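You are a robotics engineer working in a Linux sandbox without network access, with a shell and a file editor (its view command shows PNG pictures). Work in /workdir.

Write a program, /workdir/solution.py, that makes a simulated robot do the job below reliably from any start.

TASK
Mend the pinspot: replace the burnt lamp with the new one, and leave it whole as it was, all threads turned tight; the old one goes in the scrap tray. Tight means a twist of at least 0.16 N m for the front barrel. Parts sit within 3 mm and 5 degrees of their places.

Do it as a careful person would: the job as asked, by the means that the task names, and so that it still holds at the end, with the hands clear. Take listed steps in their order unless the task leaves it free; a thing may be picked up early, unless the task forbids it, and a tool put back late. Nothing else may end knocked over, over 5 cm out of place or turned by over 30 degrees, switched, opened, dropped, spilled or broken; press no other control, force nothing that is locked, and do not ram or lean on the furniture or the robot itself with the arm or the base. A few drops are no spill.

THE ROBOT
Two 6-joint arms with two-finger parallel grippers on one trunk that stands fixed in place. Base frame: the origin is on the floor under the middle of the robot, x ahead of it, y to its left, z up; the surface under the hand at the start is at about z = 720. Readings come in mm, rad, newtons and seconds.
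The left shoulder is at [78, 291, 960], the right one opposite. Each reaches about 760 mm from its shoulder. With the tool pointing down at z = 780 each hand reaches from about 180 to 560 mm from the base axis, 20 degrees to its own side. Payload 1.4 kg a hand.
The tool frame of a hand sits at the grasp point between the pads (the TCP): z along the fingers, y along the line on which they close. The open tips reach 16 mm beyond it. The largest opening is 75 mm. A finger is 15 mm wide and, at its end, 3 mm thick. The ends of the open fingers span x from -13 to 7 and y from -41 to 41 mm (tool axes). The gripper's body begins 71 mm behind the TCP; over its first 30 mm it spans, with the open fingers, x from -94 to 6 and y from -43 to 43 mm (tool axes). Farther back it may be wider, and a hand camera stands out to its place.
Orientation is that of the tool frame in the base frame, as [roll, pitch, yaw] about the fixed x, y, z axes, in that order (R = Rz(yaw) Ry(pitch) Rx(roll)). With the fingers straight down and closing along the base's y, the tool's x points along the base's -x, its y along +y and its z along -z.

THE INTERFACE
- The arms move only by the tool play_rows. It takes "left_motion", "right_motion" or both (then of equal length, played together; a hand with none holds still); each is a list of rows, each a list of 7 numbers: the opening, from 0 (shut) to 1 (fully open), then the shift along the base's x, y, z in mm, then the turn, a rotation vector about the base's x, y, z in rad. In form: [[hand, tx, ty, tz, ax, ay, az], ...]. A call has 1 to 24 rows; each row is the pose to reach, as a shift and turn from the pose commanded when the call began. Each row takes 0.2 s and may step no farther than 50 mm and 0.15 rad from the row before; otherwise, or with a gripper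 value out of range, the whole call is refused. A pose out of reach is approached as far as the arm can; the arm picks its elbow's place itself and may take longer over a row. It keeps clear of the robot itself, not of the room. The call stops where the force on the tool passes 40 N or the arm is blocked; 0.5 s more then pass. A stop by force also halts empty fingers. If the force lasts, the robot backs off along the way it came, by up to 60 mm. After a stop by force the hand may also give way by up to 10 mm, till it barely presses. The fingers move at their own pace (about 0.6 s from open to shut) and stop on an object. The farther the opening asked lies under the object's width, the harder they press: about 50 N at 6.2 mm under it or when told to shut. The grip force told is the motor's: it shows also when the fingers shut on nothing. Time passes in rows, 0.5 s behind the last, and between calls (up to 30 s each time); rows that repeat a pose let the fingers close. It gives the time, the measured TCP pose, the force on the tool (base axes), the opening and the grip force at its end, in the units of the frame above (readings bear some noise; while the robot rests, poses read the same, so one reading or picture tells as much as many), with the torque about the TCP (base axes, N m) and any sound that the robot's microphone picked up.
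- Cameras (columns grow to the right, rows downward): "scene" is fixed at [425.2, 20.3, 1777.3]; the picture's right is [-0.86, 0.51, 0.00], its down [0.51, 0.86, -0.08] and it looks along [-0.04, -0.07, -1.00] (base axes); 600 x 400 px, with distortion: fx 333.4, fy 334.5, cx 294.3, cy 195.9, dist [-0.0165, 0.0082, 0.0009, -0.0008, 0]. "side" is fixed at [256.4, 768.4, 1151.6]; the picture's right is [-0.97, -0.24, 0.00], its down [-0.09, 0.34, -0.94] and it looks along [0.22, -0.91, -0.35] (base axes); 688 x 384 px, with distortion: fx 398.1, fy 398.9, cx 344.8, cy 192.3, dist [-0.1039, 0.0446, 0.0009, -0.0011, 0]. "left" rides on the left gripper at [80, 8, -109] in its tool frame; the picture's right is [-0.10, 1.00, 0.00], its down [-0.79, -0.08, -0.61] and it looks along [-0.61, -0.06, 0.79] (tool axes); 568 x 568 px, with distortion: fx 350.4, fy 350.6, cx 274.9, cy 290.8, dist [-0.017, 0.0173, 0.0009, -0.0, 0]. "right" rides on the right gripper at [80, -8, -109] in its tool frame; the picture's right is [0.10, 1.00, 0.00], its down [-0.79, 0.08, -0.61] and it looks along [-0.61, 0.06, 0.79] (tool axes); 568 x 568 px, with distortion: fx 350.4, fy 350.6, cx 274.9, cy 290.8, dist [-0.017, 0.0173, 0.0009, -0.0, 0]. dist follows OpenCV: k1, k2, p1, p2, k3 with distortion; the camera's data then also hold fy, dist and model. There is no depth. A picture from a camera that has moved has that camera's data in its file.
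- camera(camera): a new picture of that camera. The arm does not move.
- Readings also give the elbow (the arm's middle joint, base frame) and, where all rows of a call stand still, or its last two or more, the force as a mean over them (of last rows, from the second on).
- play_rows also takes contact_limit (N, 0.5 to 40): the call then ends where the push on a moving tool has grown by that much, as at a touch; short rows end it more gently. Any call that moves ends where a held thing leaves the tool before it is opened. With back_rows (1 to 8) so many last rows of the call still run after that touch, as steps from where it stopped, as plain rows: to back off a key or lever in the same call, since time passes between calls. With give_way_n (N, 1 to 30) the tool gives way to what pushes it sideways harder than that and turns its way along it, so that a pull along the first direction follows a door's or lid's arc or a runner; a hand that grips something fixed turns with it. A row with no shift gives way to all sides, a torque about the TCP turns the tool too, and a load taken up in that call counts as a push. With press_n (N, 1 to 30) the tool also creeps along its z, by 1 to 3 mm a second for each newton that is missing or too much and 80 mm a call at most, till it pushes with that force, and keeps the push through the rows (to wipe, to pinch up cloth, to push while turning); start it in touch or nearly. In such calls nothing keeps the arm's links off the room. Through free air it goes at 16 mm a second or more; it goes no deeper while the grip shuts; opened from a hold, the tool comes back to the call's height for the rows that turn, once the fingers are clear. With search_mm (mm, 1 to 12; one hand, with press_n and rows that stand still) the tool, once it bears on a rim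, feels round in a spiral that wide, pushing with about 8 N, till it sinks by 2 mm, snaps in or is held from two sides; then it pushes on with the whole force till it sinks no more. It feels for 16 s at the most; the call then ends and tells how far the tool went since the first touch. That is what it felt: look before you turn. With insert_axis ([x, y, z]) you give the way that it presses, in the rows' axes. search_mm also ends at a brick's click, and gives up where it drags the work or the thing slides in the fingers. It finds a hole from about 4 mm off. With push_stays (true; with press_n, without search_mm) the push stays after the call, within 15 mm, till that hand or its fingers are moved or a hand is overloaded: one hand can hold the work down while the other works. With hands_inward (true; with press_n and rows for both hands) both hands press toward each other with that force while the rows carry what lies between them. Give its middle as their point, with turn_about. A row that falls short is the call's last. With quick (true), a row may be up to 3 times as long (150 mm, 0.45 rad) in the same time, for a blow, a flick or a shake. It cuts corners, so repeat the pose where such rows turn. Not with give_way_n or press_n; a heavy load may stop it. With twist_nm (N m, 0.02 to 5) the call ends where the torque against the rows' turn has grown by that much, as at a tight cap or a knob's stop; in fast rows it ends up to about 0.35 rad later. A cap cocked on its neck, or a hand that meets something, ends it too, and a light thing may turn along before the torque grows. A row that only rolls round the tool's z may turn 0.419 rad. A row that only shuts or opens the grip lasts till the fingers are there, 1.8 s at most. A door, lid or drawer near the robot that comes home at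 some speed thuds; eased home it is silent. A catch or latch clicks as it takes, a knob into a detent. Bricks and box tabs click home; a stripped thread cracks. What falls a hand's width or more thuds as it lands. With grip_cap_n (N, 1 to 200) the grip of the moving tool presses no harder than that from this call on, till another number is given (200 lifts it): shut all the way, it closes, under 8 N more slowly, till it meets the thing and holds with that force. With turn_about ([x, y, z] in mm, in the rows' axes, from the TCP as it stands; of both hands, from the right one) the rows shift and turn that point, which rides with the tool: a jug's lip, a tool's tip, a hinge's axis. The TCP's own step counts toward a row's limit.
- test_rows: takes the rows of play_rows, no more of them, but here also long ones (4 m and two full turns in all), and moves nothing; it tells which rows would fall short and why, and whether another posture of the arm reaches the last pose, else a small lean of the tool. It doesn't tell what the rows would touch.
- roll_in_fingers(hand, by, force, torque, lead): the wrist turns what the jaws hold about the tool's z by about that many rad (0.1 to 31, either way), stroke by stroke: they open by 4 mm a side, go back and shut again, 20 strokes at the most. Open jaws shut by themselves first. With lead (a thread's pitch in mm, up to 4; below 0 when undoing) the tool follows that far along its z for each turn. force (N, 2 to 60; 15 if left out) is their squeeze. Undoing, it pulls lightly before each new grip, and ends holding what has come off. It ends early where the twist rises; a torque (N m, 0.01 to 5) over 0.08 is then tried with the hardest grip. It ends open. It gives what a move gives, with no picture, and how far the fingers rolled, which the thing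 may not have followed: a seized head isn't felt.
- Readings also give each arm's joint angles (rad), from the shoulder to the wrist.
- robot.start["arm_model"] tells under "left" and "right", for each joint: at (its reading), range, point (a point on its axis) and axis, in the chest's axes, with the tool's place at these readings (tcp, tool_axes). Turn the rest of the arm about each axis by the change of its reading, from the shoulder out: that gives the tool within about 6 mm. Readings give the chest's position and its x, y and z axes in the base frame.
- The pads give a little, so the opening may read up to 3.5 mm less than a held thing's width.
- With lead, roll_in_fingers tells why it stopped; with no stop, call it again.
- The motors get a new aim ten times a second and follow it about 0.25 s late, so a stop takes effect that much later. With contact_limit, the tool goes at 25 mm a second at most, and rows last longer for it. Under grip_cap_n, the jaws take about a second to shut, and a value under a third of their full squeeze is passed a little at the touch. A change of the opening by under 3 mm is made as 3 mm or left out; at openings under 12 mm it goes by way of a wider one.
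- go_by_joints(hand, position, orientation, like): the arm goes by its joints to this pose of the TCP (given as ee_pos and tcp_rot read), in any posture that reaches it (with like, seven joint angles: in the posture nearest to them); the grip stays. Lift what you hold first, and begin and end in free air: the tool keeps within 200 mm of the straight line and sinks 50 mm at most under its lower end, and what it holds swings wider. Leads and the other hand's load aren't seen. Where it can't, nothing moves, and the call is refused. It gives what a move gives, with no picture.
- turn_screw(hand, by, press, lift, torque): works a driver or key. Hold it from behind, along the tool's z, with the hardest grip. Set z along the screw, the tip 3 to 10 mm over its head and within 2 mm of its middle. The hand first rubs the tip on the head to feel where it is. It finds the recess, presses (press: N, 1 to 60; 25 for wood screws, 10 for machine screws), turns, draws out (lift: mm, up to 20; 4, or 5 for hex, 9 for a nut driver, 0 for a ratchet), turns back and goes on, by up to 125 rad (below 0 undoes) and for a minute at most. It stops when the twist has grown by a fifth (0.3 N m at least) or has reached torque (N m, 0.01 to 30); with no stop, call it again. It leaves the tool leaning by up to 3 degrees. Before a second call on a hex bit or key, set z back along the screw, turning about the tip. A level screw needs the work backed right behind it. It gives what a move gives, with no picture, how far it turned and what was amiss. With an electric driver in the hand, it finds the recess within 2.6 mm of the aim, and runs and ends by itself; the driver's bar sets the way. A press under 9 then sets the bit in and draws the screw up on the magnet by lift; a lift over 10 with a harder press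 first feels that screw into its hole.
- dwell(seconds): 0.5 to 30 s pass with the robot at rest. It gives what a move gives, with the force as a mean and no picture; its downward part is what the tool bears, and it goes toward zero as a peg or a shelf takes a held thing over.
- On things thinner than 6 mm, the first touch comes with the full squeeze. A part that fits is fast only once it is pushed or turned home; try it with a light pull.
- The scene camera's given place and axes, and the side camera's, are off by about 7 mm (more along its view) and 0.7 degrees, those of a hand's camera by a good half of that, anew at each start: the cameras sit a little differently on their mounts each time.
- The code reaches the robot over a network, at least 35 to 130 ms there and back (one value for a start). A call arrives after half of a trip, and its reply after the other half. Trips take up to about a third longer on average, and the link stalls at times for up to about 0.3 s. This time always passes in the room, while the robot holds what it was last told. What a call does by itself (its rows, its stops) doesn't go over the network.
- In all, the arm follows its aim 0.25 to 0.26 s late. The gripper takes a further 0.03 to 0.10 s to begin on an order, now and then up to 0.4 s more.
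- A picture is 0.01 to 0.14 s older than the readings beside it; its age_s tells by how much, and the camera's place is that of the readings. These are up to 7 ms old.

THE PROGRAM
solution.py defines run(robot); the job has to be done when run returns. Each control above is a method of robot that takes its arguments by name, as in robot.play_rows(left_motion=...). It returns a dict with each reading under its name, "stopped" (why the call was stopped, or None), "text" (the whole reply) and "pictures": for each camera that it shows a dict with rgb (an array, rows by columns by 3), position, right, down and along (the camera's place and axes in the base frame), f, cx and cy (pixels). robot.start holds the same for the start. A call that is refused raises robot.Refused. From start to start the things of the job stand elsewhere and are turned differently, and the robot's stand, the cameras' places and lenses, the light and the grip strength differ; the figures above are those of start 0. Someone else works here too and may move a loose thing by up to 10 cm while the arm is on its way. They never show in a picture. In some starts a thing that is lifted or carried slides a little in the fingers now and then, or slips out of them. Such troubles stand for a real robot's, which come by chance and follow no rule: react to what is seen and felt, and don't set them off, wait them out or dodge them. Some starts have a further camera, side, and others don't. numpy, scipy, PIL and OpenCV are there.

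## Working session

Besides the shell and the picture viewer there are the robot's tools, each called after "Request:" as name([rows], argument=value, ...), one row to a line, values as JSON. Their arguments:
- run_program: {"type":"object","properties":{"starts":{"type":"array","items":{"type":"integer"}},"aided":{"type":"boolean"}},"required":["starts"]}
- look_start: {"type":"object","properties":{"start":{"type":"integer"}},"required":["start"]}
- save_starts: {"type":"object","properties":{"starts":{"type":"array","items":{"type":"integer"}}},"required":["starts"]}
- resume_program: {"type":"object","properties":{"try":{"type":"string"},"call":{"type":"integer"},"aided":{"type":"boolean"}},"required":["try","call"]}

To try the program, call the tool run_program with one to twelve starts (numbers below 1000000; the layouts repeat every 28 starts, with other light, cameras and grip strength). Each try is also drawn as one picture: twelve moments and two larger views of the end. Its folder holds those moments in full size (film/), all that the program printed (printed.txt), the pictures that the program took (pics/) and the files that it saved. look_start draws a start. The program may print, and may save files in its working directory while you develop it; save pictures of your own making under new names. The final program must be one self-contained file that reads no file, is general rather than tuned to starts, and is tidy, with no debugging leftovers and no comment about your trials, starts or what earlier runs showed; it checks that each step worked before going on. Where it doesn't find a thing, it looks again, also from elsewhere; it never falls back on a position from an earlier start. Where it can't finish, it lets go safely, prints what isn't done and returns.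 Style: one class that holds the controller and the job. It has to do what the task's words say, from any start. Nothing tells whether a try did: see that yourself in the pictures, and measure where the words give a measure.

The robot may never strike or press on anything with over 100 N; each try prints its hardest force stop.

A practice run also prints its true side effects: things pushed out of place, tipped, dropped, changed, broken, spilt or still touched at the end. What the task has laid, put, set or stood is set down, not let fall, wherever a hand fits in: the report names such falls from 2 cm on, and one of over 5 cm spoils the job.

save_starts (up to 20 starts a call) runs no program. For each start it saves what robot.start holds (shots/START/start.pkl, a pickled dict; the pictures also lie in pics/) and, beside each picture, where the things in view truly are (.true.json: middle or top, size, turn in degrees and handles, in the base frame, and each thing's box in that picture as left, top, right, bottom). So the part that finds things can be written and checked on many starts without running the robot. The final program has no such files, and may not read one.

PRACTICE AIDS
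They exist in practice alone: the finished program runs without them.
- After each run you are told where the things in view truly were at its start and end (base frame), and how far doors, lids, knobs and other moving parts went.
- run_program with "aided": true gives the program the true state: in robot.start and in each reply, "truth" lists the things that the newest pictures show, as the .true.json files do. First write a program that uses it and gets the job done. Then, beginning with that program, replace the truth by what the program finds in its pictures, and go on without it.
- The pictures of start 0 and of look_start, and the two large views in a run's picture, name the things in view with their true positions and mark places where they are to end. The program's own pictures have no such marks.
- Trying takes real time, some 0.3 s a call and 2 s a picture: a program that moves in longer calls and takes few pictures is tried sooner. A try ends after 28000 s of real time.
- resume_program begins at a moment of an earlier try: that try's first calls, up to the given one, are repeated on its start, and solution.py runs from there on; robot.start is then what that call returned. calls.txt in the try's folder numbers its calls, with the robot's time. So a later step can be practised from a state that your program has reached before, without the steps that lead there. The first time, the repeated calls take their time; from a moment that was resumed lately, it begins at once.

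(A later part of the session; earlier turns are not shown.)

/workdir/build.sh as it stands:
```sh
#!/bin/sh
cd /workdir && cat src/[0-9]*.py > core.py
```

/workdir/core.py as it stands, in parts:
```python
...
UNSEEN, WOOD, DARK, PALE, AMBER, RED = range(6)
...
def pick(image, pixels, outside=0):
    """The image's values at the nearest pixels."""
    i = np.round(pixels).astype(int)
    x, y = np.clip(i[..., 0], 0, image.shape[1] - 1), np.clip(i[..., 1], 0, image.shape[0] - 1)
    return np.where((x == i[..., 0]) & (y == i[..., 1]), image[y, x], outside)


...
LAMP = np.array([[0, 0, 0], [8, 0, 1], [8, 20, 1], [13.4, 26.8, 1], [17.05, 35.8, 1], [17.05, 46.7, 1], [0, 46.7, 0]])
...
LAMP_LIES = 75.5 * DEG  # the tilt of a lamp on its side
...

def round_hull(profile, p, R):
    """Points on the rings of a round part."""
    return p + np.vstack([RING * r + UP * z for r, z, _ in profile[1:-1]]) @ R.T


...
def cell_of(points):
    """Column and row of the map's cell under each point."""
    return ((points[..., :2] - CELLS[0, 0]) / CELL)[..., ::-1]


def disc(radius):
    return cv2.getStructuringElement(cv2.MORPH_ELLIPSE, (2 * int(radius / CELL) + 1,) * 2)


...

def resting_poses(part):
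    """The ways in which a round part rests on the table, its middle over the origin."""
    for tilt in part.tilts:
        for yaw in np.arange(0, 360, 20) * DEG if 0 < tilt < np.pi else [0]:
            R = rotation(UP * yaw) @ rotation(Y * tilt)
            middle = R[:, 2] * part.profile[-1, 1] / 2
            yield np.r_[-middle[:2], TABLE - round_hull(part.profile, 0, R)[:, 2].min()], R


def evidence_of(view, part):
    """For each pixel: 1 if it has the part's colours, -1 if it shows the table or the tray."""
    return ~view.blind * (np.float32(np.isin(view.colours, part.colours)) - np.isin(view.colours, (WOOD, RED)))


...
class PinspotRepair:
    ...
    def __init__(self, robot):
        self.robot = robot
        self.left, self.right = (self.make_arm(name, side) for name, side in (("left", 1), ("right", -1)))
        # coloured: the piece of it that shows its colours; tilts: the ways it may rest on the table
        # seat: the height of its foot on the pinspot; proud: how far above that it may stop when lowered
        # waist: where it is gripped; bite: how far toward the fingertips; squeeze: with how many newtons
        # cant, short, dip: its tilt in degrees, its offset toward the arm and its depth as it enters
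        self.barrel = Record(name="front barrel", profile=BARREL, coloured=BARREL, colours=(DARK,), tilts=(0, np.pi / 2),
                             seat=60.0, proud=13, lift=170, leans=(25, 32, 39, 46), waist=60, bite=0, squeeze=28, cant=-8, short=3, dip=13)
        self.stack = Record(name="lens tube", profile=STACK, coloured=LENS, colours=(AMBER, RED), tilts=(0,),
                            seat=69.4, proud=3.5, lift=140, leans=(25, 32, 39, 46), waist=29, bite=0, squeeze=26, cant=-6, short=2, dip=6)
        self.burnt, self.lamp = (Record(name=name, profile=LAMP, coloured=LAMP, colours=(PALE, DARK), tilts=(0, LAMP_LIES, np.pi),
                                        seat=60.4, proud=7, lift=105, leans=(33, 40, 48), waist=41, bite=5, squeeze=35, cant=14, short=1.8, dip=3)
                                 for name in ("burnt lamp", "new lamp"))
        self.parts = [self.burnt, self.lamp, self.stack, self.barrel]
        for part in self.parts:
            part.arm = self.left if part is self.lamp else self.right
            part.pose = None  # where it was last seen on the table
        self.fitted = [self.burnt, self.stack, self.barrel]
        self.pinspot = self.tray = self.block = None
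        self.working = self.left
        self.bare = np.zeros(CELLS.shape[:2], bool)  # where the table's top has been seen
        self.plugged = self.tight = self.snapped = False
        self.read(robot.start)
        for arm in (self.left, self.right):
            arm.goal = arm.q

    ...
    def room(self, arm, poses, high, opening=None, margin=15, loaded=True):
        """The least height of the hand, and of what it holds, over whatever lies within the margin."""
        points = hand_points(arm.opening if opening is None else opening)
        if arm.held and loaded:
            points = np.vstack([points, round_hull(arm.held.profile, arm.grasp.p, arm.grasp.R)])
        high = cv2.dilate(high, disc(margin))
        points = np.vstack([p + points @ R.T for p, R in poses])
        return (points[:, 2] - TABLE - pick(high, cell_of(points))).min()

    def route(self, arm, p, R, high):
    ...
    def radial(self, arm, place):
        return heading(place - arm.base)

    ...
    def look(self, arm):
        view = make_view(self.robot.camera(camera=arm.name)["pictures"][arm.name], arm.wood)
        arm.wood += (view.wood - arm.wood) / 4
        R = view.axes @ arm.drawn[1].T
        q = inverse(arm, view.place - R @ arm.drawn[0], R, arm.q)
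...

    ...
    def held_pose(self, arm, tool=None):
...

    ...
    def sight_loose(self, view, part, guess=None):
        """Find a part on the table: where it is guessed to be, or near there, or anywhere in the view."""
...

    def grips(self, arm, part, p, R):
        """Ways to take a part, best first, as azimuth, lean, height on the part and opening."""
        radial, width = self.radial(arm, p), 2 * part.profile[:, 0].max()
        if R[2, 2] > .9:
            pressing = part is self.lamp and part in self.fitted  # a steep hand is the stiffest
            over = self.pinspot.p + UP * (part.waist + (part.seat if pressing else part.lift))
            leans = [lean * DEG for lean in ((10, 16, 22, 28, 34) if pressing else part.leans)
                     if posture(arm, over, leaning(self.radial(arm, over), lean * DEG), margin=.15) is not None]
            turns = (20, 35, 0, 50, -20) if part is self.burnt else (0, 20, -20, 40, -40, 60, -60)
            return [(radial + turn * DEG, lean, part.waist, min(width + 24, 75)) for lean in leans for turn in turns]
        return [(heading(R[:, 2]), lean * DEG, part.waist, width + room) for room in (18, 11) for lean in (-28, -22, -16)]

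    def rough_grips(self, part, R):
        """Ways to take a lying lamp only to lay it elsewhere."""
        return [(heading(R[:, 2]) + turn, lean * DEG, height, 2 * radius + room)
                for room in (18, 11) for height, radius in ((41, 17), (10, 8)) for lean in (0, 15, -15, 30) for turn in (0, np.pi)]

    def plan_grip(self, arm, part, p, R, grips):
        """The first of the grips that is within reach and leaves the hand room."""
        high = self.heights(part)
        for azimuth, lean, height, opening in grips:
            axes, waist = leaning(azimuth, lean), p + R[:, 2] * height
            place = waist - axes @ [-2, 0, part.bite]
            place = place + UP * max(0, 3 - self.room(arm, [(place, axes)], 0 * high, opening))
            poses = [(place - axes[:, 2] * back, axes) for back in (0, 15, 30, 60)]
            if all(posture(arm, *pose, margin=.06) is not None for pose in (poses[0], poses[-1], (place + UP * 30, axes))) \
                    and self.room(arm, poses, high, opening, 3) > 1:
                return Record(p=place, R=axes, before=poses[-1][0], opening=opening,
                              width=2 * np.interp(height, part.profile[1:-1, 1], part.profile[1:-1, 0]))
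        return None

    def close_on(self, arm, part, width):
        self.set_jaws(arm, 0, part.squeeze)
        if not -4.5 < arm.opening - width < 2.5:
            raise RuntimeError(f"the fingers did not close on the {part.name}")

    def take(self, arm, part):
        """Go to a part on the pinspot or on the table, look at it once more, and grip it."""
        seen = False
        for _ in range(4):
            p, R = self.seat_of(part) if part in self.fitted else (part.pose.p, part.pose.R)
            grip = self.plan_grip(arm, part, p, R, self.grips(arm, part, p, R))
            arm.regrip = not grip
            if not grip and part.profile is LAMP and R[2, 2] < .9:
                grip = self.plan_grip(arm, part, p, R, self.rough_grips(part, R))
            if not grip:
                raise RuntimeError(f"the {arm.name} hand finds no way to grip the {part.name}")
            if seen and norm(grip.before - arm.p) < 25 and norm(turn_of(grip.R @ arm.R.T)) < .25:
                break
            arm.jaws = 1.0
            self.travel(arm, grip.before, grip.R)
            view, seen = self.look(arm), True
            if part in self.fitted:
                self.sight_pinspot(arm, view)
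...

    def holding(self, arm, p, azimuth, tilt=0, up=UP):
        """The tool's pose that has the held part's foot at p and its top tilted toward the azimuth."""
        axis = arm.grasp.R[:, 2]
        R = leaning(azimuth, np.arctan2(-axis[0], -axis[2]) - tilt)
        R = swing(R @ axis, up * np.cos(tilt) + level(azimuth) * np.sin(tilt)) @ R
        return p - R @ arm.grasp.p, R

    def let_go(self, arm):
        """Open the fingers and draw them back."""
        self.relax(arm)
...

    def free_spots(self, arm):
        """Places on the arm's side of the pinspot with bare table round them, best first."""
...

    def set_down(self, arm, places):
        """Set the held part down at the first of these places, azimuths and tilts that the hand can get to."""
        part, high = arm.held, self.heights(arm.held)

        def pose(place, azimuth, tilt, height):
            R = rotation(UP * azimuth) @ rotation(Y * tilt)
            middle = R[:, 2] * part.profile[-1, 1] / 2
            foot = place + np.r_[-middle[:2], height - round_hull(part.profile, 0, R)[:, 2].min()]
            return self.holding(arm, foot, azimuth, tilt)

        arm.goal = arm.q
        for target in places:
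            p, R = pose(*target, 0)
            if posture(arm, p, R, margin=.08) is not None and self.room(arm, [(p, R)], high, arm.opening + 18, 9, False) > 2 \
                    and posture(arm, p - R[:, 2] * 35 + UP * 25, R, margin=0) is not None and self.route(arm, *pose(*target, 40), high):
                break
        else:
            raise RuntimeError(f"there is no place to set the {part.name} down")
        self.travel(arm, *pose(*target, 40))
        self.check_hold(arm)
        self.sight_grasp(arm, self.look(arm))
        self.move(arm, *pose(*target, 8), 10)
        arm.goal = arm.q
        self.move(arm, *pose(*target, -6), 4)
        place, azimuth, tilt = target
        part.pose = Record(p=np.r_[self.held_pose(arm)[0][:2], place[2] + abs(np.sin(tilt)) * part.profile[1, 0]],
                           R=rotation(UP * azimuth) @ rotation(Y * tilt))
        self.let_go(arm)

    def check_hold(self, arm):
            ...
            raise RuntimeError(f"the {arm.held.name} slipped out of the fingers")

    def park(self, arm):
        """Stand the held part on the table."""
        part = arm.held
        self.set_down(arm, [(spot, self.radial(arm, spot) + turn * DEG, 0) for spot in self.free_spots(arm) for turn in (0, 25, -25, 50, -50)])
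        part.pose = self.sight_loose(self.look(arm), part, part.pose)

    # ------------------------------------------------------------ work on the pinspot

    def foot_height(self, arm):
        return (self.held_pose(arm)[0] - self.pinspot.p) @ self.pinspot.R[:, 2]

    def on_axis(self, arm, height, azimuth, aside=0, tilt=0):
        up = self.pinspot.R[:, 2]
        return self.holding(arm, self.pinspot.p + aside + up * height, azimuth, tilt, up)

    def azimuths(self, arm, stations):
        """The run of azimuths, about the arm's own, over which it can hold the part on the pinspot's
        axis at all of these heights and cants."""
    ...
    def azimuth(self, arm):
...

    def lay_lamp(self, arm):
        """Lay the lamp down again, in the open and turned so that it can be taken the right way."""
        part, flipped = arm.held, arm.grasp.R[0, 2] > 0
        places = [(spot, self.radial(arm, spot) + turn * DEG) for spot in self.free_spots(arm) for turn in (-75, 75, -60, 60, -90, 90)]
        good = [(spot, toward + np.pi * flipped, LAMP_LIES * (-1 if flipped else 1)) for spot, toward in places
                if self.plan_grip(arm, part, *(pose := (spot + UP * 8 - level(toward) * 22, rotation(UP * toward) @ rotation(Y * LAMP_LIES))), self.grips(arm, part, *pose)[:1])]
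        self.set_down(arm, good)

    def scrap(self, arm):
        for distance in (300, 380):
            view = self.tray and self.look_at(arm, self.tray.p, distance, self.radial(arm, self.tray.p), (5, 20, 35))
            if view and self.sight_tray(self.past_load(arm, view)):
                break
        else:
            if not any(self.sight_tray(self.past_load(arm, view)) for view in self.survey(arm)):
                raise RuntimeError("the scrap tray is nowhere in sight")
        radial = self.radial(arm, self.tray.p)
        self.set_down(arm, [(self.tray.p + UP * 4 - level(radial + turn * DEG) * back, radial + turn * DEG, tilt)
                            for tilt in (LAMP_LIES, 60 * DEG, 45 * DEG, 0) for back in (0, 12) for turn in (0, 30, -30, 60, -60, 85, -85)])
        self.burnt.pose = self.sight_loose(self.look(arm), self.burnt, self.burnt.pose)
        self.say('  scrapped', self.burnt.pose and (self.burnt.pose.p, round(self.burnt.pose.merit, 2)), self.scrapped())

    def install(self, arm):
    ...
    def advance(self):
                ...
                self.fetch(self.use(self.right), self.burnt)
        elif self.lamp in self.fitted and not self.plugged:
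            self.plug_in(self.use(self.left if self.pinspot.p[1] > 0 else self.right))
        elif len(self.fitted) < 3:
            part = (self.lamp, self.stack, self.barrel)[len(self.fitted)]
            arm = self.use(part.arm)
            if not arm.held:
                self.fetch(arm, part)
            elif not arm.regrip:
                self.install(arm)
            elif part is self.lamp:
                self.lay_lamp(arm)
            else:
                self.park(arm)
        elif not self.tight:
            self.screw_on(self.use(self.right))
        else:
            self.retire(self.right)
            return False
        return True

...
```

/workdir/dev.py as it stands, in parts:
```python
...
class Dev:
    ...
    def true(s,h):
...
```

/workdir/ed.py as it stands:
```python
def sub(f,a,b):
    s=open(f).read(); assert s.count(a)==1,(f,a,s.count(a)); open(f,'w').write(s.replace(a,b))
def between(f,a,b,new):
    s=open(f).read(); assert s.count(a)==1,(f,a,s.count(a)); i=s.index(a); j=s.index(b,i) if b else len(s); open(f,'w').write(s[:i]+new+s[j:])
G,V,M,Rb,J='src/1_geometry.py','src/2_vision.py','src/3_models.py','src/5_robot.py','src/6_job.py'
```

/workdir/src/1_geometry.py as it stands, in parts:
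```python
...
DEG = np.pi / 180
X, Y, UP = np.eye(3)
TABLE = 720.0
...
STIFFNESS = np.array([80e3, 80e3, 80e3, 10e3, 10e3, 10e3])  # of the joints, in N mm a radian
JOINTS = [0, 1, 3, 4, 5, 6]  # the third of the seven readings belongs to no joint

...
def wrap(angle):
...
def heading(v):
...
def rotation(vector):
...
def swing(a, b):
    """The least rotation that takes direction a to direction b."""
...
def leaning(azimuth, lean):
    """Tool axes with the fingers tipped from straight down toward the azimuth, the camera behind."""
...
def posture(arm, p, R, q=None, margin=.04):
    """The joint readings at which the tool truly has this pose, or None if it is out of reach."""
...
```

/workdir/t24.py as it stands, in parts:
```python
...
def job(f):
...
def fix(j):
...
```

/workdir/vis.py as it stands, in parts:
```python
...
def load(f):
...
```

View /workdir/v/a.png

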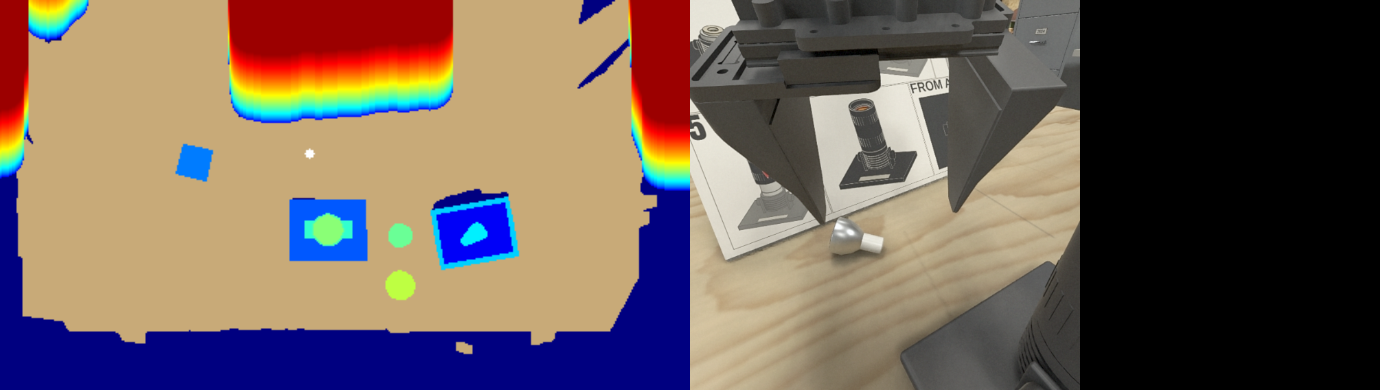

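```bash
cd /workdir; cat > e2.py <<'E'
from ed import *
between(J,'    def grips(self','    def close_on(','''    def grips(self, arm, part, p, R):
        """Ways to take a part so that it can be held upright, best first: tool axes, height on the part and opening."""
        width, top = 2 * part.profile[:, 0].max(), R[:, 2]
        if top[2] < -.9:
            return []
        if top[2] < .9:
            return [(leaning(heading(top), lean * DEG - part.tilts[1]), part.waist, min(width + room, 75))
                    for room in (18, 11) for lean in (48, 54, 60)]
        pressing = part is self.lamp and part in self.fitted  # a steep hand is the stiffest
        over = self.pinspot.p + UP * (part.waist + (part.seat if pressing else part.lift))
        leans = [lean * DEG for lean in ((10, 16, 22, 28, 34) if pressing else part.leans)
                 if posture(arm, over, leaning(self.radial(arm, over), lean * DEG), margin=.15) is not None]
        turns = (20, 35, 0, 50, -20) if part is self.burnt else (0, 20, -20, 40, -40, 60, -60)
        return [(leaning(self.radial(arm, p) + turn * DEG, lean), part.waist, min(width + 24, 75)) for lean in leans for turn in turns]

    def rough_grips(self, arm, part, p, R):
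        """Ways to take a part only to lay it down better."""
        top = R[:, 2]
        if abs(top[2]) > .9:
            ways = [(turn, -42) for turn in SIDEWAYS] * (top[2] < 0) + list(product(FORWARD + SIDEWAYS, (25, 10, 40)))
            axes = [leaning(self.radial(arm, p) + turn * DEG, lean * DEG) for turn, lean in ways]
        else:
            axes = [rotation(top * bank * DEG) @ leaning(heading(top) + turn, lean * DEG)
                    for bank in (0, 14, -14, 26, -26, 38, -38) for lean in (0, 15, -15, 30) for turn in (0, np.pi)]
        heights = (part.waist, 10) if part.profile is LAMP else (part.waist,)
        return [(tool, height, min(girth(part.profile, height) + room, 75)) for room in (18, 11) for height in heights for tool in axes]

    def plan_grip(self, arm, part, p, R, grips):
        """The first of the grips that is within reach and leaves the hand room."""
        high = self.heights(part)
        for axes, height, opening in grips:
            place = p + R[:, 2] * height - axes @ [-2, 0, part.bite]
            shallow = max(0, 3 - self.room(arm, [(place, axes)], None, opening)) / -axes[2, 2]
            place = place - axes[:, 2] * shallow
            poses = [(place - axes[:, 2] * back, axes) for back in (0, 15, 30, 60)]
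            if shallow + part.bite < 12 and self.room(arm, poses, high, opening, 3) > 1 \\
                    and all(posture(arm, *pose, margin=.06) is not None for pose in (poses[0], poses[-1], (place + UP * 30, axes))):
                return Record(p=place, R=axes, before=poses[-1][0], opening=opening, width=girth(part.profile, height))
        return None

''')
sub(J,'''            if not grip and part.profile is LAMP and R[2, 2] < .9:
                grip = self.plan_grip(arm, part, p, R, self.rough_grips(part, R))
''','''            if not grip and part not in self.fitted:
                grip = self.plan_grip(arm, part, p, R, self.rough_grips(arm, part, p, R))
''')
sub(Rb,'''        high = cv2.dilate(high, disc(margin))
        points = np.vstack([p + points @ R.T for p, R in poses])
        return (points[:, 2] - TABLE - pick(high, cell_of(points))).min()''','''        points = np.vstack([p + points @ R.T for p, R in poses])
        below = 0 if high is None else pick(cv2.dilate(high, disc(margin)), cell_of(points))
        return (points[:, 2] - TABLE - below).min()''')
sub(M,'def round_hull(','''def girth(profile, height):
    return 2 * np.interp(height, profile[1:-1, 1], profile[1:-1, 0])


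def round_hull(''')
sub(G,'JOINTS = [0','FORWARD, SIDEWAYS = (0, 25, -25, 50, -50), (-90, 90, -75, 75, -105, 105)  # turns of the hand from the way its arm points\nJOINTS = [0')
between(M,'def resting_poses(','def evidence_of(','''def resting_pose(part, place, azimuth, tilt):
    """The pose of a round part that rests with its middle over this place, its top tilted toward the azimuth."""
    R = rotation(UP * azimuth) @ rotation(Y * tilt)
    return place - np.r_[R[:2, 2] * part.profile[-1, 1] / 2, round_hull(part.profile, 0, R)[:, 2].min()], R


def resting_poses(part):
    """The ways in which a round part rests on the table, its middle over the origin."""
    return [resting_pose(part, UP * TABLE, yaw * DEG, tilt) for tilt in part.tilts for yaw in range(0, 360, 20 if 0 < tilt < np.pi else 360)]


''')
sub(J,'''            R = rotation(UP * azimuth) @ rotation(Y * tilt)
            middle = R[:, 2] * part.profile[-1, 1] / 2
            foot = place + np.r_[-middle[:2], height - round_hull(part.profile, 0, R)[:, 2].min()]
            return self.holding(arm, foot, azimuth, tilt)
''','''            return self.holding(arm, resting_pose(part, place + UP * height, azimuth, tilt)[0], azimuth, tilt)
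''')
sub(J,'''        place, azimuth, tilt = target
        part.pose = Record(p=np.r_[self.held_pose(arm)[0][:2], place[2] + abs(np.sin(tilt)) * part.profile[1, 0]],
                           R=rotation(UP * azimuth) @ rotation(Y * tilt))
        self.let_go(arm)
''','''        p, R = resting_pose(part, *target)
        part.pose = Record(p=np.r_[self.held_pose(arm)[0][:2], p[2]], R=R)
        self.let_go(arm)
        part.pose = self.sight_loose(self.look(arm), part, part.pose)
''')
between(J,'    def park(','    # ------------------------------------------------------------ work on','''    def park(self, arm):
        """Set the held part down in the open, as near to upright as the grip allows and turned so that it is good to take."""
        part, spots, lying = arm.held, self.free_spots(arm), arm.held.tilts[1]

        def places():
            for tilt in (0, lying, -lying, np.pi)[part.profile is LAMP:]:
                if abs(wrap(self.upright_lean(arm) - tilt - 5 * DEG)) < 58 * DEG:
                    for spot, turn in product(spots, SIDEWAYS if abs(tilt) == lying else FORWARD):
                        place = spot, self.radial(arm, spot) + turn * DEG, tilt
                        pose = resting_pose(part, *place)
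                        grips = self.grips(arm, part, *pose)[:1 if tilt else None] or self.rough_grips(arm, part, *pose)[:len(SIDEWAYS)]
                        if self.plan_grip(arm, part, *pose, grips):
                            yield place

        self.set_down(arm, places())

''')
sub(J,'''    def holding(self''','''    def upright_lean(self, arm):
        """The lean of the tool at which the held part stands upright."""
        return np.arctan2(-arm.grasp.R[0, 2], -arm.grasp.R[2, 2])

    def holding(self''')
sub(J,'''        axis = arm.grasp.R[:, 2]
        R = leaning(azimuth, np.arctan2(-axis[0], -axis[2]) - tilt)
        R = swing(R @ axis, up''','''        R = leaning(azimuth, self.upright_lean(arm) - tilt)
        R = swing(R @ arm.grasp.R[:, 2], up''')
between(J,'    def lay_lamp(','    def scrap(','')
sub(J,'''                            for tilt in (LAMP_LIES, 60 * DEG, 45 * DEG, 0) for back in (0, 12) for turn in (0, 30, -30, 60, -60, 85, -85)])
        self.burnt.pose = self.sight_loose(self.look(arm), self.burnt, self.burnt.pose)
''','''                            for tilt in (LAMP_LIES, -LAMP_LIES, np.pi, 60 * DEG, 45 * DEG, 0)
                            for back in (0, 12) for turn in (0, 30, -30, 60, -60, 85, -85)])
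''')
sub(J,'''            elif not arm.regrip:
                self.install(arm)
            elif part is self.lamp:
                self.lay_lamp(arm)
            else:
                self.park(arm)
''','''            elif arm.regrip:
                self.park(arm)
            else:
                self.install(arm)
''')
sub(Rb,'colours=(AMBER, RED), tilts=(0,),','colours=(AMBER, RED), tilts=(0, np.pi / 2),')
E
python3 e2.py && ./build.sh; cat > t38.py <<'E'
from t24 import *
import sys,glob,time
j=fix(job('runs/042_start8/state_239.pkl')); a=j.left; part=j.lamp; p,R=part.pose.p,part.pose.R
t=time.time(); g=j.plan_grip(a,part,p,R,j.rough_grips(a,part,p,R)); print(g,time.time()-t)
import json
T=json.load(open('shots/4/pics/000_scene.true.json'))
for t in (T if isinstance(T,list) else T['things']): print(t['name'],t.get('size'),t.get('foot_top_z'))
E
python3 t38.py
```

```text
namespace(p=array([614.6, 104.9, 744.5]), R=array([[ 0.6,  0.8,  0.2],
       [ 0.8, -0.6, -0.1],
       [ 0. ,  0.2, -1. ]]), before=array([603.3, 113.2, 802.8]), opening=np.float64(52.1), width=np.float64(34.1)) 0.0661461353302002
amber filter lens [45.0, 45.0, 20.0] [838.0, 858.0]
new lamp [34.0, 34.0, 47.0] [705.0, 762.0]
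front barrel [56.0, 56.0, 92.0] [780.0, 872.0]
scrap tray [140.0, 100.0] None
lamp block [60.0, 60.0, 18.0] [720.0, 738.0]
pinspot body [150.0, 120.0, 76.0] [720.0, 796.0]
scrap tray [150.0, 110.0, 32.0] [720.0, 752.0]
pinspot leaflet [420.0, 193.0, 265.0] [720.0, 985.0]
```

```bash
cd /workdir; ls; cat build.sh; cat drv.py; cat wrap.py; wc -l src/*.py; cat ed.py
```

```text
__pycache__
build.sh
cal0.pkl
cal3.pkl
calib.pkl
core.py
dev.py
drv.py
dv.py
e1.py
e2.py
ed.py
fing.pkl
fit.py
kin.py
mont.py
mount.pkl
pics
prof.py
runs
sfm.py
shots
solution.py
src
src_ctx3
src_ctx4
start0
summ.py
t1.py
t10.py
t11.py
t12.py
t13.py
t14.py
t15.py
t16.py
t17.py
t18.py
t19.py
t2.py
t20.py
t21.py
t22.py
t22b.py
t23.py
t24.py
t25.py
t26.py
t27.py
t28.py
t29.py
t3.py
t30.py
t31.py
t32.py
t33.py
t34.py
t35.py
t36.py
t37.py
t38.py
t4.py
t5.py
t6.py
t7.py
t8.py
t9.py
v
v0.pkl
vis.py
wrap.py
#!/bin/sh
cd /workdir && cat src/[0-9]*.py > core.py
import sys; sys.path.insert(0,'/workdir')
from wrap import *
def run(robot):
    out=sys.stdout; sys.stdout=open('log.txt','w',buffering=1)
    try: Job(Spy(robot)).run()
    except Exception as e: traceback.print_exc(file=sys.stdout); print('FAILED',repr(e),file=out)
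    for l in open('log.txt'):
        if l.startswith(('The pin','Not done')): print(l.strip(),file=out)
"""dev wrapper: logs truth, keeps checkpoints"""
import sys,time,pickle,os,traceback
sys.path.insert(0,'/workdir')
from core import *
import core
np.set_printoptions(precision=1,suppress=True,linewidth=200)
class Spy:
    def __init__(s,robot,n=0): s.r=robot; s.start=robot.start; s.Refused=robot.Refused; s.n=n; s.truth={}; s.held=lambda:[]; s.note(robot.start)
    def note(s,o):
        s.last=o
        if 'heard' in o['text']: print('    ',s.n,'heard',o.get('heard'))
        for t in o.get('truth') or []:
            if 'centre' in t:
                old=s.truth.get(t['name'])
                if old and t['name'] not in s.held() and (norm(np.array(t['centre'])-old['centre'])>9 or abs(t['tilt']-old['tilt'])>9): print('     ',s.n,'TRUTH',t['name'],old['centre'],'->',t['centre'],'tilt',t['tilt'])
                s.truth[t['name']]=t
        return o
    def __getattr__(s,name):
        def call(**k):
            o=getattr(s.r,name)(**k); s.n+=1; return s.note(o)
        return call
class Job(PinspotRepair):
    def say(s,*a): print(f"[{s.robot.n} t{s.reply['clock']:.0f} c{time.process_time():.0f}]",*a,flush=True)
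    def tr(s,*names):
        for n in names:
            t=s.robot.truth.get(n)
            if t: s.say('   truth',n,t['centre'],'yaw',t['yaw'],'tilt',t['tilt'])
    def advance(s):
        more=super().advance()
        s.say('state',[p.name for p in s.fitted],'held',[a.held and a.held.name for a in(s.left,s.right)],'scrapped',s.scrapped(),'tight',s.tight)
        s.mark(f'{s.robot.n}'); return more
    def run(s):
        s.robot.held=lambda:[n for a in(s.left,s.right) if a.held for n in ([a.held.name]+['amber filter lens']*(a.held is s.stack))]
        super().run()
    def mark(s,name):
        d={k:v for k,v in s.__dict__.items() if k not in('robot','reply')}
        pickle.dump((s.robot.n,d),open(f'state_{name}.pkl','wb'))
    def look(s,arm):
        v=super().look(arm); v.n=s.robot.n
        pic=s.robot.last['pictures'][arm.name]; os.makedirs('views',exist_ok=True)
        pickle.dump(dict(pic=pic,place=v.place,axes=v.axes,q=v.q,opening=v.opening,tool=true_pose(arm,v.q),truth=dict(s.robot.truth),arm=arm.name,pinspot=s.pinspot,held=arm.held and arm.held.name,grasp=arm.grasp),open(f'views/{v.n:03d}.pkl','wb'))
        return v
    @classmethod
    def resume(cls,robot,f):
        n,d=pickle.load(open('/workdir/runs/'+f,'rb')); s=cls.__new__(cls); s.__dict__.update(d); s.robot=Spy(robot,n)
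        class R0: start=pickle.load(open('/workdir/shots/4/start.pkl','rb'))
        F=PinspotRepair(R0)
        for k in('barrel','stack','lamp','burnt'):
            p=getattr(s,k); keep=dict(pose=p.pose,arm=p.arm); vars(p).update(vars(getattr(F,k))); vars(p).update(keep)
        for k,v in vars(F).items(): s.__dict__.setdefault(k,v)
        for a in(s.left,s.right):
            for k,v in vars(F.left).items(): vars(a).setdefault(k,v)
        s.read(robot.start); return s
  125 src/1_geometry.py
  195 src/2_vision.py
  242 src/3_models.py
  348 src/5_robot.py
  634 src/6_job.py
 1544 total
def sub(f,a,b):
    s=open(f).read(); assert s.count(a)==1,(f,a,s.count(a)); open(f,'w').write(s.replace(a,b))
def between(f,a,b,new):
    s=open(f).read(); assert s.count(a)==1,(f,a,s.count(a)); i=s.index(a); j=s.index(b,i) if b else len(s); open(f,'w').write(s[:i]+new+s[j:])
G,V,M,Rb,J='src/1_geometry.py','src/2_vision.py','src/3_models.py','src/5_robot.py','src/6_job.py'
```

```bash
cd /workdir; cat src/0*.py src/1_geometry.py src/2_vision.py
```

```text
"""Mend the pinspot: open it, change the lamp, close it again.

The motors' readings are off by degrees, so each arm first calibrates its hand camera on its own
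fingers and its joints on the pinspot. From then on every part is placed by fitting its outline in
the hand camera's pictures, on the table as well as in the fingers. Lengths are in mm.
"""
from itertools import product
from types import SimpleNamespace as Record

import cv2
import numpy as np
from scipy.ndimage import map_coordinates
from scipy.optimize import least_squares
from scipy.spatial.transform import Rotation

DEG = np.pi / 180
X, Y, UP = np.eye(3)
TABLE = 720.0
TIGHT = 0.16  # N m
STIFFNESS = np.array([80e3, 80e3, 80e3, 10e3, 10e3, 10e3])  # of the joints, in N mm a radian
FORWARD, SIDEWAYS = (0, 25, -25, 50, -50), (-90, 90, -75, 75, -105, 105)  # turns of the hand from the way its arm points
JOINTS = [0, 1, 3, 4, 5, 6]  # the third of the seven readings belongs to no joint


# ---------------------------------------------------------------- rotations and arm kinematics

def norm(v):
    return np.linalg.norm(v, axis=-1)


def unit(v):
    return v / np.maximum(norm(v), 1e-12)[..., None]


def cross(a, b):
    return a[..., [1, 2, 0]] * b[..., [2, 0, 1]] - a[..., [2, 0, 1]] * b[..., [1, 2, 0]]


def wrap(angle):
    return (angle + np.pi) % (2 * np.pi) - np.pi


def heading(v):
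    return np.arctan2(v[1], v[0])


def level(azimuth):
    return np.array([np.cos(azimuth), np.sin(azimuth), 0.0])


def rotation(vector):
    return cv2.Rodrigues(np.asarray(vector, float))[0]


def turn_of(matrix):
    return Rotation.from_matrix(matrix).as_rotvec()


def swing(a, b):
    """The least rotation that takes direction a to direction b."""
    axis = cross(a, b)
    return rotation(unit(axis) * np.arctan2(norm(axis), a @ b))


def leaning(azimuth, lean):
    """Tool axes with the fingers tipped from straight down toward the azimuth, the camera behind."""
    return rotation(UP * azimuth) @ rotation(-Y * lean) @ np.diag([-1.0, 1.0, -1.0])


def forward(arm, q):
    """Tool place, tool axes and Jacobian at these joint angles."""
    R, t, points, axes = np.eye(3), np.zeros(3), np.empty((6, 3)), np.empty((6, 3))
    for i in range(6):
        points[i], axes[i] = R @ arm.points[i] + t, R @ arm.axes[i]
        R = R @ rotation(arm.axes[i] * (q[i] - arm.rest[i]))
        t = points[i] - R @ arm.points[i]
    p = R @ arm.tcp + t
    return p, R @ arm.frame, np.vstack([cross(axes, p - points).T, axes.T])


def inverse(arm, p, R, q):
    """Joint angles near q that give this pose, or None."""
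    scale = np.array([.005] * 3 + [1] * 3)
    for _ in range(30):
        p0, R0, J = forward(arm, q)
        error, J = np.r_[p - p0, turn_of(R @ R0.T)] * scale, J * scale[:, None]
        if norm(error) < 3e-5:
            return q
        step = np.linalg.solve(J.T @ J + 1e-4 * np.eye(6), J.T @ error)
        q = q + step * min(1, .5 / abs(step).max())
        q[2] = max(q[2], .02)
    return None


def true_pose(arm, q):
    p, R, _ = forward(arm, q + arm.offsets)
    return p + arm.shift, R


def leeway(arm, q):
    """How far a posture keeps from the joints' limits, from a straight elbow, and from a wrist bent hard at long reach."""
    return np.r_[q - arm.limits[:, 0], arm.limits[:, 1] - q, q[2] - .42, 1.1 + .35 * q[2] - q[3]]


def posture(arm, p, R, q=None, margin=.04):
    """The joint readings at which the tool truly has this pose, or None if it is out of reach."""
    q = inverse(arm, p - arm.shift, R, (arm.rest if q is None else q) + arm.offsets)
    return None if q is None or leeway(arm, q - arm.offsets).min() < margin else q - arm.offsets


def nearest(arm, p, R, q):
    """The posture for this pose; if there is none, one that gives up some of the turn to keep the place."""
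    def misfit(q):
        place, axes = true_pose(arm, q)
        return np.r_[place - p, 40 * turn_of(axes @ R.T), 1000 * np.minimum(leeway(arm, q), 0)]
    exact = posture(arm, p, R, q, 0)
    return least_squares(misfit, q, max_nfev=12).x if exact is None else exact


def eased(count):
    """Shares of a move for so many rows, speeding up and slowing down over a few of them."""
    i = np.arange(count) + .5
    speed = np.minimum(np.minimum(i, count - i), 4)
    return np.cumsum(speed) / speed.sum()


# ---------------------------------------------------------------- pictures and edge fitting
# An edge sample is a row: point (3), tangent (3), outward direction (3), kind of step.

BRIGHTER, DARKER, ANY = 1, -1, 0  # what the outside of an edge is, beside its inside
UNSEEN, WOOD, DARK, PALE, AMBER, RED = range(6)


def sort_colours(rgb, warmth):
    """Name each pixel's colour, taking the picture's wood, of about this warmth, as the measure of its light and cast."""
    logs = np.log(cv2.GaussianBlur(rgb, (0, 0), .8) + 6)
    warm, red, grey = logs[..., 0] - logs[..., 2], logs[..., 0] - logs[..., 1], rgb.mean(2)
    redness, light = warmth / 3, 135
    for width in (.15, .1, .1):
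        wood = (abs(warm - warmth) < width) & (grey > 60) & (red < .3)
        if wood.sum() > 5000:
            warmth, redness, light = (np.median(x[wood]) for x in (warm, red, grey))
    colours = np.where(grey < .62 * light, DARK, PALE)
    colours[(warm > warmth - .17) & (grey > .3 * light)] = WOOD
    lit = rgb[..., 0] > .35 * light
    colours[lit & (warm > warmth + .55)] = AMBER
    colours[lit & (red > redness + .25) & (warm - warmth < 1.3 * (red - redness))] = RED
    return colours.astype(np.uint8), warmth


def make_view(picture, wood=.4):
    rgb = cv2.GaussianBlur(np.asarray(picture["rgb"], np.float32), (0, 0), .6)
    warmth = cv2.GaussianBlur(rgb[..., 0] - rgb[..., 2], (0, 0), .6)
    axes = np.array([picture["right"], picture["down"], picture["along"]], float).T
    colours, wood = sort_colours(rgb, wood)
    return Record(grey=rgb.mean(2), warmth=warmth, colours=colours, wood=wood, blind=np.zeros(rgb.shape[:2], bool),
                  place=np.array(picture["position"], float), axes=Rotation.from_matrix(axes).as_matrix(),
                  focal=np.array([picture["f"], picture.get("fy", picture["f"])]),
                  centre=np.array([picture["cx"], picture["cy"]]),
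                  dist=np.array(picture.get("dist", [0] * 5), float))


def project(view, points):
    local = (points - view.place) @ view.axes
    depth = np.maximum(local[..., 2], 1e-3)
    x, y = np.clip(local[..., 0] / depth, -9, 9), np.clip(local[..., 1] / depth, -9, 9)
    k1, k2, p1, p2, k3 = view.dist
    r2 = np.minimum(x * x + y * y, 2.5)
    gain = 1 + r2 * (k1 + r2 * (k2 + r2 * k3))
    return np.stack([x * gain + 2 * p1 * x * y + p2 * (r2 + 2 * x * x),
                     y * gain + 2 * p2 * x * y + p1 * (r2 + 2 * y * y)], -1) * view.focal + view.centre


def sight(view, pixel, height):
    """The point at this height that the pixel shows."""
    plain = (np.reshape(pixel, (1, 1, 2)) - view.centre) / view.focal
    ray = view.axes @ np.r_[cv2.undistortPoints(plain, np.eye(3), view.dist).ravel(), 1]
    return view.place + ray * (height - view.place[2]) / ray[2]


def pick(image, pixels, outside=0):
    """The image's values at the nearest pixels."""
    i = np.round(pixels).astype(int)
    x, y = np.clip(i[..., 0], 0, image.shape[1] - 1), np.clip(i[..., 1], 0, image.shape[0] - 1)
    return np.where((x == i[..., 0]) & (y == i[..., 1]), image[y, x], outside)


def shadow(view, hulls, grow=0):
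    """The pixels covered by these convex bodies."""
    mask = np.zeros(view.grey.shape, np.uint8)
    for hull in hulls:
        cv2.fillConvexPoly(mask, cv2.convexHull(np.round(project(view, hull)).astype(np.int32)), 1)
    return cv2.dilate(mask, np.ones((2 * grow + 1,) * 2, np.uint8)) > 0


def masked(view, hulls):
    """The view with these convex bodies blanked out as well."""
    return Record(**{**vars(view), "blind": view.blind | shadow(view, hulls, 4)})


def line(a, b, outward, kind, count):
    a, b = np.array(a, float), np.array(b, float)
    share = (np.arange(count)[:, None] + .5) / count
    return np.c_[a + share * (b - a), np.tile(np.r_[unit(b - a), outward, kind], (count, 1))]


def hidden(profile, points, eye):
    """Which points does a solid of revolution about z hide from the eye?"""
    way = points[:, None] + unit(eye - points)[:, None] * np.arange(3, 160, 3.)[:, None]
    radius = np.interp(way[..., 2], profile[:, 1] + 1e-6 * np.arange(len(profile)), profile[:, 0], 0, 0)
    return (np.hypot(way[..., 0], way[..., 1]) < radius - .3).any(1)


def outline(profile, eye, spacing=2.5):
    """Edge samples of a solid of revolution about z. Its profile runs from the foot to the top in
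    rows of radius, height and a mark: 0 for no edge, 1 for the outline only, 2 for a visible ring."""
    r, z, mark = profile.T
    steps = np.diff(profile[:, :2], axis=0)
    nr, nz = unit(steps)[:, 1], -unit(steps)[:, 0]
    reach, toward = np.hypot(eye[0], eye[1]), heading(eye)
    rows = []
    for i in range(len(steps)):
        lever = nr[i] * r[i] - nz[i] * (eye[2] - z[i])
        if mark[i] and mark[i + 1] and abs(lever) < nr[i] * reach and norm(steps[i]) > spacing:
            for side in (-1, 1):
                e = level(toward + side * np.arccos(lever / (nr[i] * reach)))
                rows.append(line(e * r[i] + UP * z[i], e * r[i + 1] + UP * z[i + 1], e * nr[i] + UP * nz[i],
                                 ANY, int(norm(steps[i]) / spacing)))
        if i and mark[i]:
            angle = np.linspace(-np.pi, np.pi, 2 * int(np.pi * r[i] / spacing) + 1, endpoint=False)
            below, above = (nr[k] * (reach * np.cos(angle) - r[i]) + nz[k] * (eye[2] - z[i]) > 0 for k in (i - 1, i))
            convex = nr[i - 1] * nz[i] - nz[i - 1] * nr[i] > 0
            e = level(0)[None] * np.cos(toward + angle)[:, None] + Y * np.sin(toward + angle)[:, None]
            ring = np.c_[e * r[i] + UP * z[i], cross(UP, e), e * (nr[i - 1] + nr[i]) + UP * (nz[i - 1] + nz[i]), 0 * angle]
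            ring[below & above, 6:9] = (e * steps[i, 0] + UP * steps[i, 1])[below & above]
            rows.append(ring[(below != above) & convex | below & above & (mark[i] == 2)])
    rows = np.vstack(rows)
    return rows[~hidden(profile, rows[:, :3], eye)]


def image_edges(view, model, p, R):
    """The model's edge samples that are in sight: points, pixels, outward normals and kinds."""
    rows = model((view.place - p) @ R)
    points = p + rows[:, :3] @ R.T
    pixels = project(view, points)
    along = project(view, points + .5 * rows[:, 3:6] @ R.T) - pixels
    out = project(view, points + .5 * rows[:, 6:9] @ R.T) - pixels
    normals = unit(along[:, ::-1] * [1, -1])
    normals *= np.where((normals * out).sum(1) < 0, -1, 1)[:, None]
    seen = ~pick(view.blind, pixels, True) & (pixels > 3).all(1) & (pixels < np.array(view.grey.shape[::-1]) - 4).all(1)
    return points[seen], pixels[seen], normals[seen], rows[seen, 9]


def find_edges(view, pixels, normals, kinds, span):
    """How far along its normal each edge truly lies, and whether there is one."""
    offsets = np.arange(-span - 1, span + 1.01, .5)
    at = pixels[:, None] + offsets[:, None] * normals[:, None]
    at = at + np.array([-1, 0, 1])[:, None, None, None] * (normals[:, ::-1] * [-1, 1])[:, None]
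    grey, warmth = (map_coordinates(image, [at[..., 1], at[..., 0]], order=1, mode="nearest").mean(0)
                    for image in (view.grey, view.warmth))
    grey, warmth, offsets = grey[:, 2:] - grey[:, :-2], warmth[:, 2:] - warmth[:, :-2], offsets[1:-1]
    step = np.where(kinds[:, None] == ANY, np.hypot(grey, warmth), grey * kinds[:, None])
    k = np.argmax((step * np.exp(-.5 * (offsets / (1.2 * span)) ** 2))[:, 1:-1], 1) + 1
    a, b, c = (step[np.arange(len(k)), k + j] for j in (-1, 0, 1))
    shift = offsets[k] + .25 * (a - c) / np.minimum(a - 2 * b + c, -1e-6)
    return shift - .18 * kinds, (b >= a) & (b >= c) & (b > 5)  # blur shifts an edge to its dark side


def trust(shifts, turns, frame=np.eye(3)):
    """The information matrix of a pose known to these spreads along and about the frame's axes."""
    both = np.kron(np.eye(2), frame)
    return both @ np.diag(np.r_[np.ones(3) * shifts, np.ones(3) * turns * DEG] ** -2.) @ both.T


def fit_pose(sightings, p, R, prior, spans=(8, 5, 3, 2, 2), centre=None):
    """Fit a pose to the edges in (view, model) pairs. The prior holds about the centre pose.
    The score is the share of edge samples that are met."""
    p0, R0 = centre or (p, R)
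    fit = Record(p=p, R=R, score=0.0, count=0, information=np.zeros((6, 6)))
    for span in spans:
        slopes, gaps, total = [np.zeros((0, 6))], [np.zeros(0)], 0
        for view, model in sightings:
            points, pixels, normals, kinds = image_edges(view, model, fit.p, fit.R)
            if len(points):
                gap, found = find_edges(view, pixels, normals, kinds, span)
                slope = np.stack([((project(view, points + .1 * e) - pixels) * normals).sum(1) * 10 for e in np.eye(3)], 1)
                slopes.append(np.c_[slope, cross(points - fit.p, slope)][found])
                gaps.append(gap[found])
                total += len(points)
        J, gap, x = np.vstack(slopes), np.concatenate(gaps), np.zeros(6)
        off = np.r_[fit.p - p0, turn_of(fit.R @ R0.T)]
        for width in (max(span * .6, 1), max(span * .35, .6), max(span * .25, .5), max(span * .25, .5)):
            weight = 2 / (1 + ((J @ x - gap) / width) ** 2) ** 2
            fit.information = J.T @ (J * weight[:, None])
            x = np.linalg.solve(fit.information + prior, J.T @ (weight * gap) - prior @ off)
        fit.p, fit.R = fit.p + x[:3], rotation(x[3:]) @ fit.R
        fit.count = int((abs(J @ x - gap) < 1).sum())
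        fit.score = fit.count / max(total, 30)
    return fit


def best_shift(view, model, p, R, shifts):
    """Of these shifts of the model, the one that lays it best on the picture's edges, and how well."""
    points, _, normals, kinds = image_edges(view, model, p, R)
    if len(points) < 10:
        return np.zeros(3), 0.0
    keep = slice(None, None, 1 + len(points) // 100)
    soft = cv2.GaussianBlur(np.log(view.grey + 15), (0, 0), 2)
    gy, gx = np.where(view.blind, 0, np.gradient(soft))
    pixels = project(view, points[keep] + shifts[:, None])
    step = pick(gx, pixels) * normals[keep, 0] + pick(gy, pixels) * normals[keep, 1]
    merit = np.clip(np.where(kinds[keep] == ANY, abs(step), step * kinds[keep]), -.02, .1).mean(1)
    return shifts[merit.argmax()], merit.max()


def lattice(frame, spans, steps):
    """Shifts along the frame's axes, up to the spans both ways."""
    ticks = [np.arange(-(span // step), span // step + 1) * step for span, step in zip(spans, steps)]
    return np.stack(np.meshgrid(*ticks), -1).reshape(-1, 3) @ frame.T
cat: 'src/0*.py': No such file or directory
```

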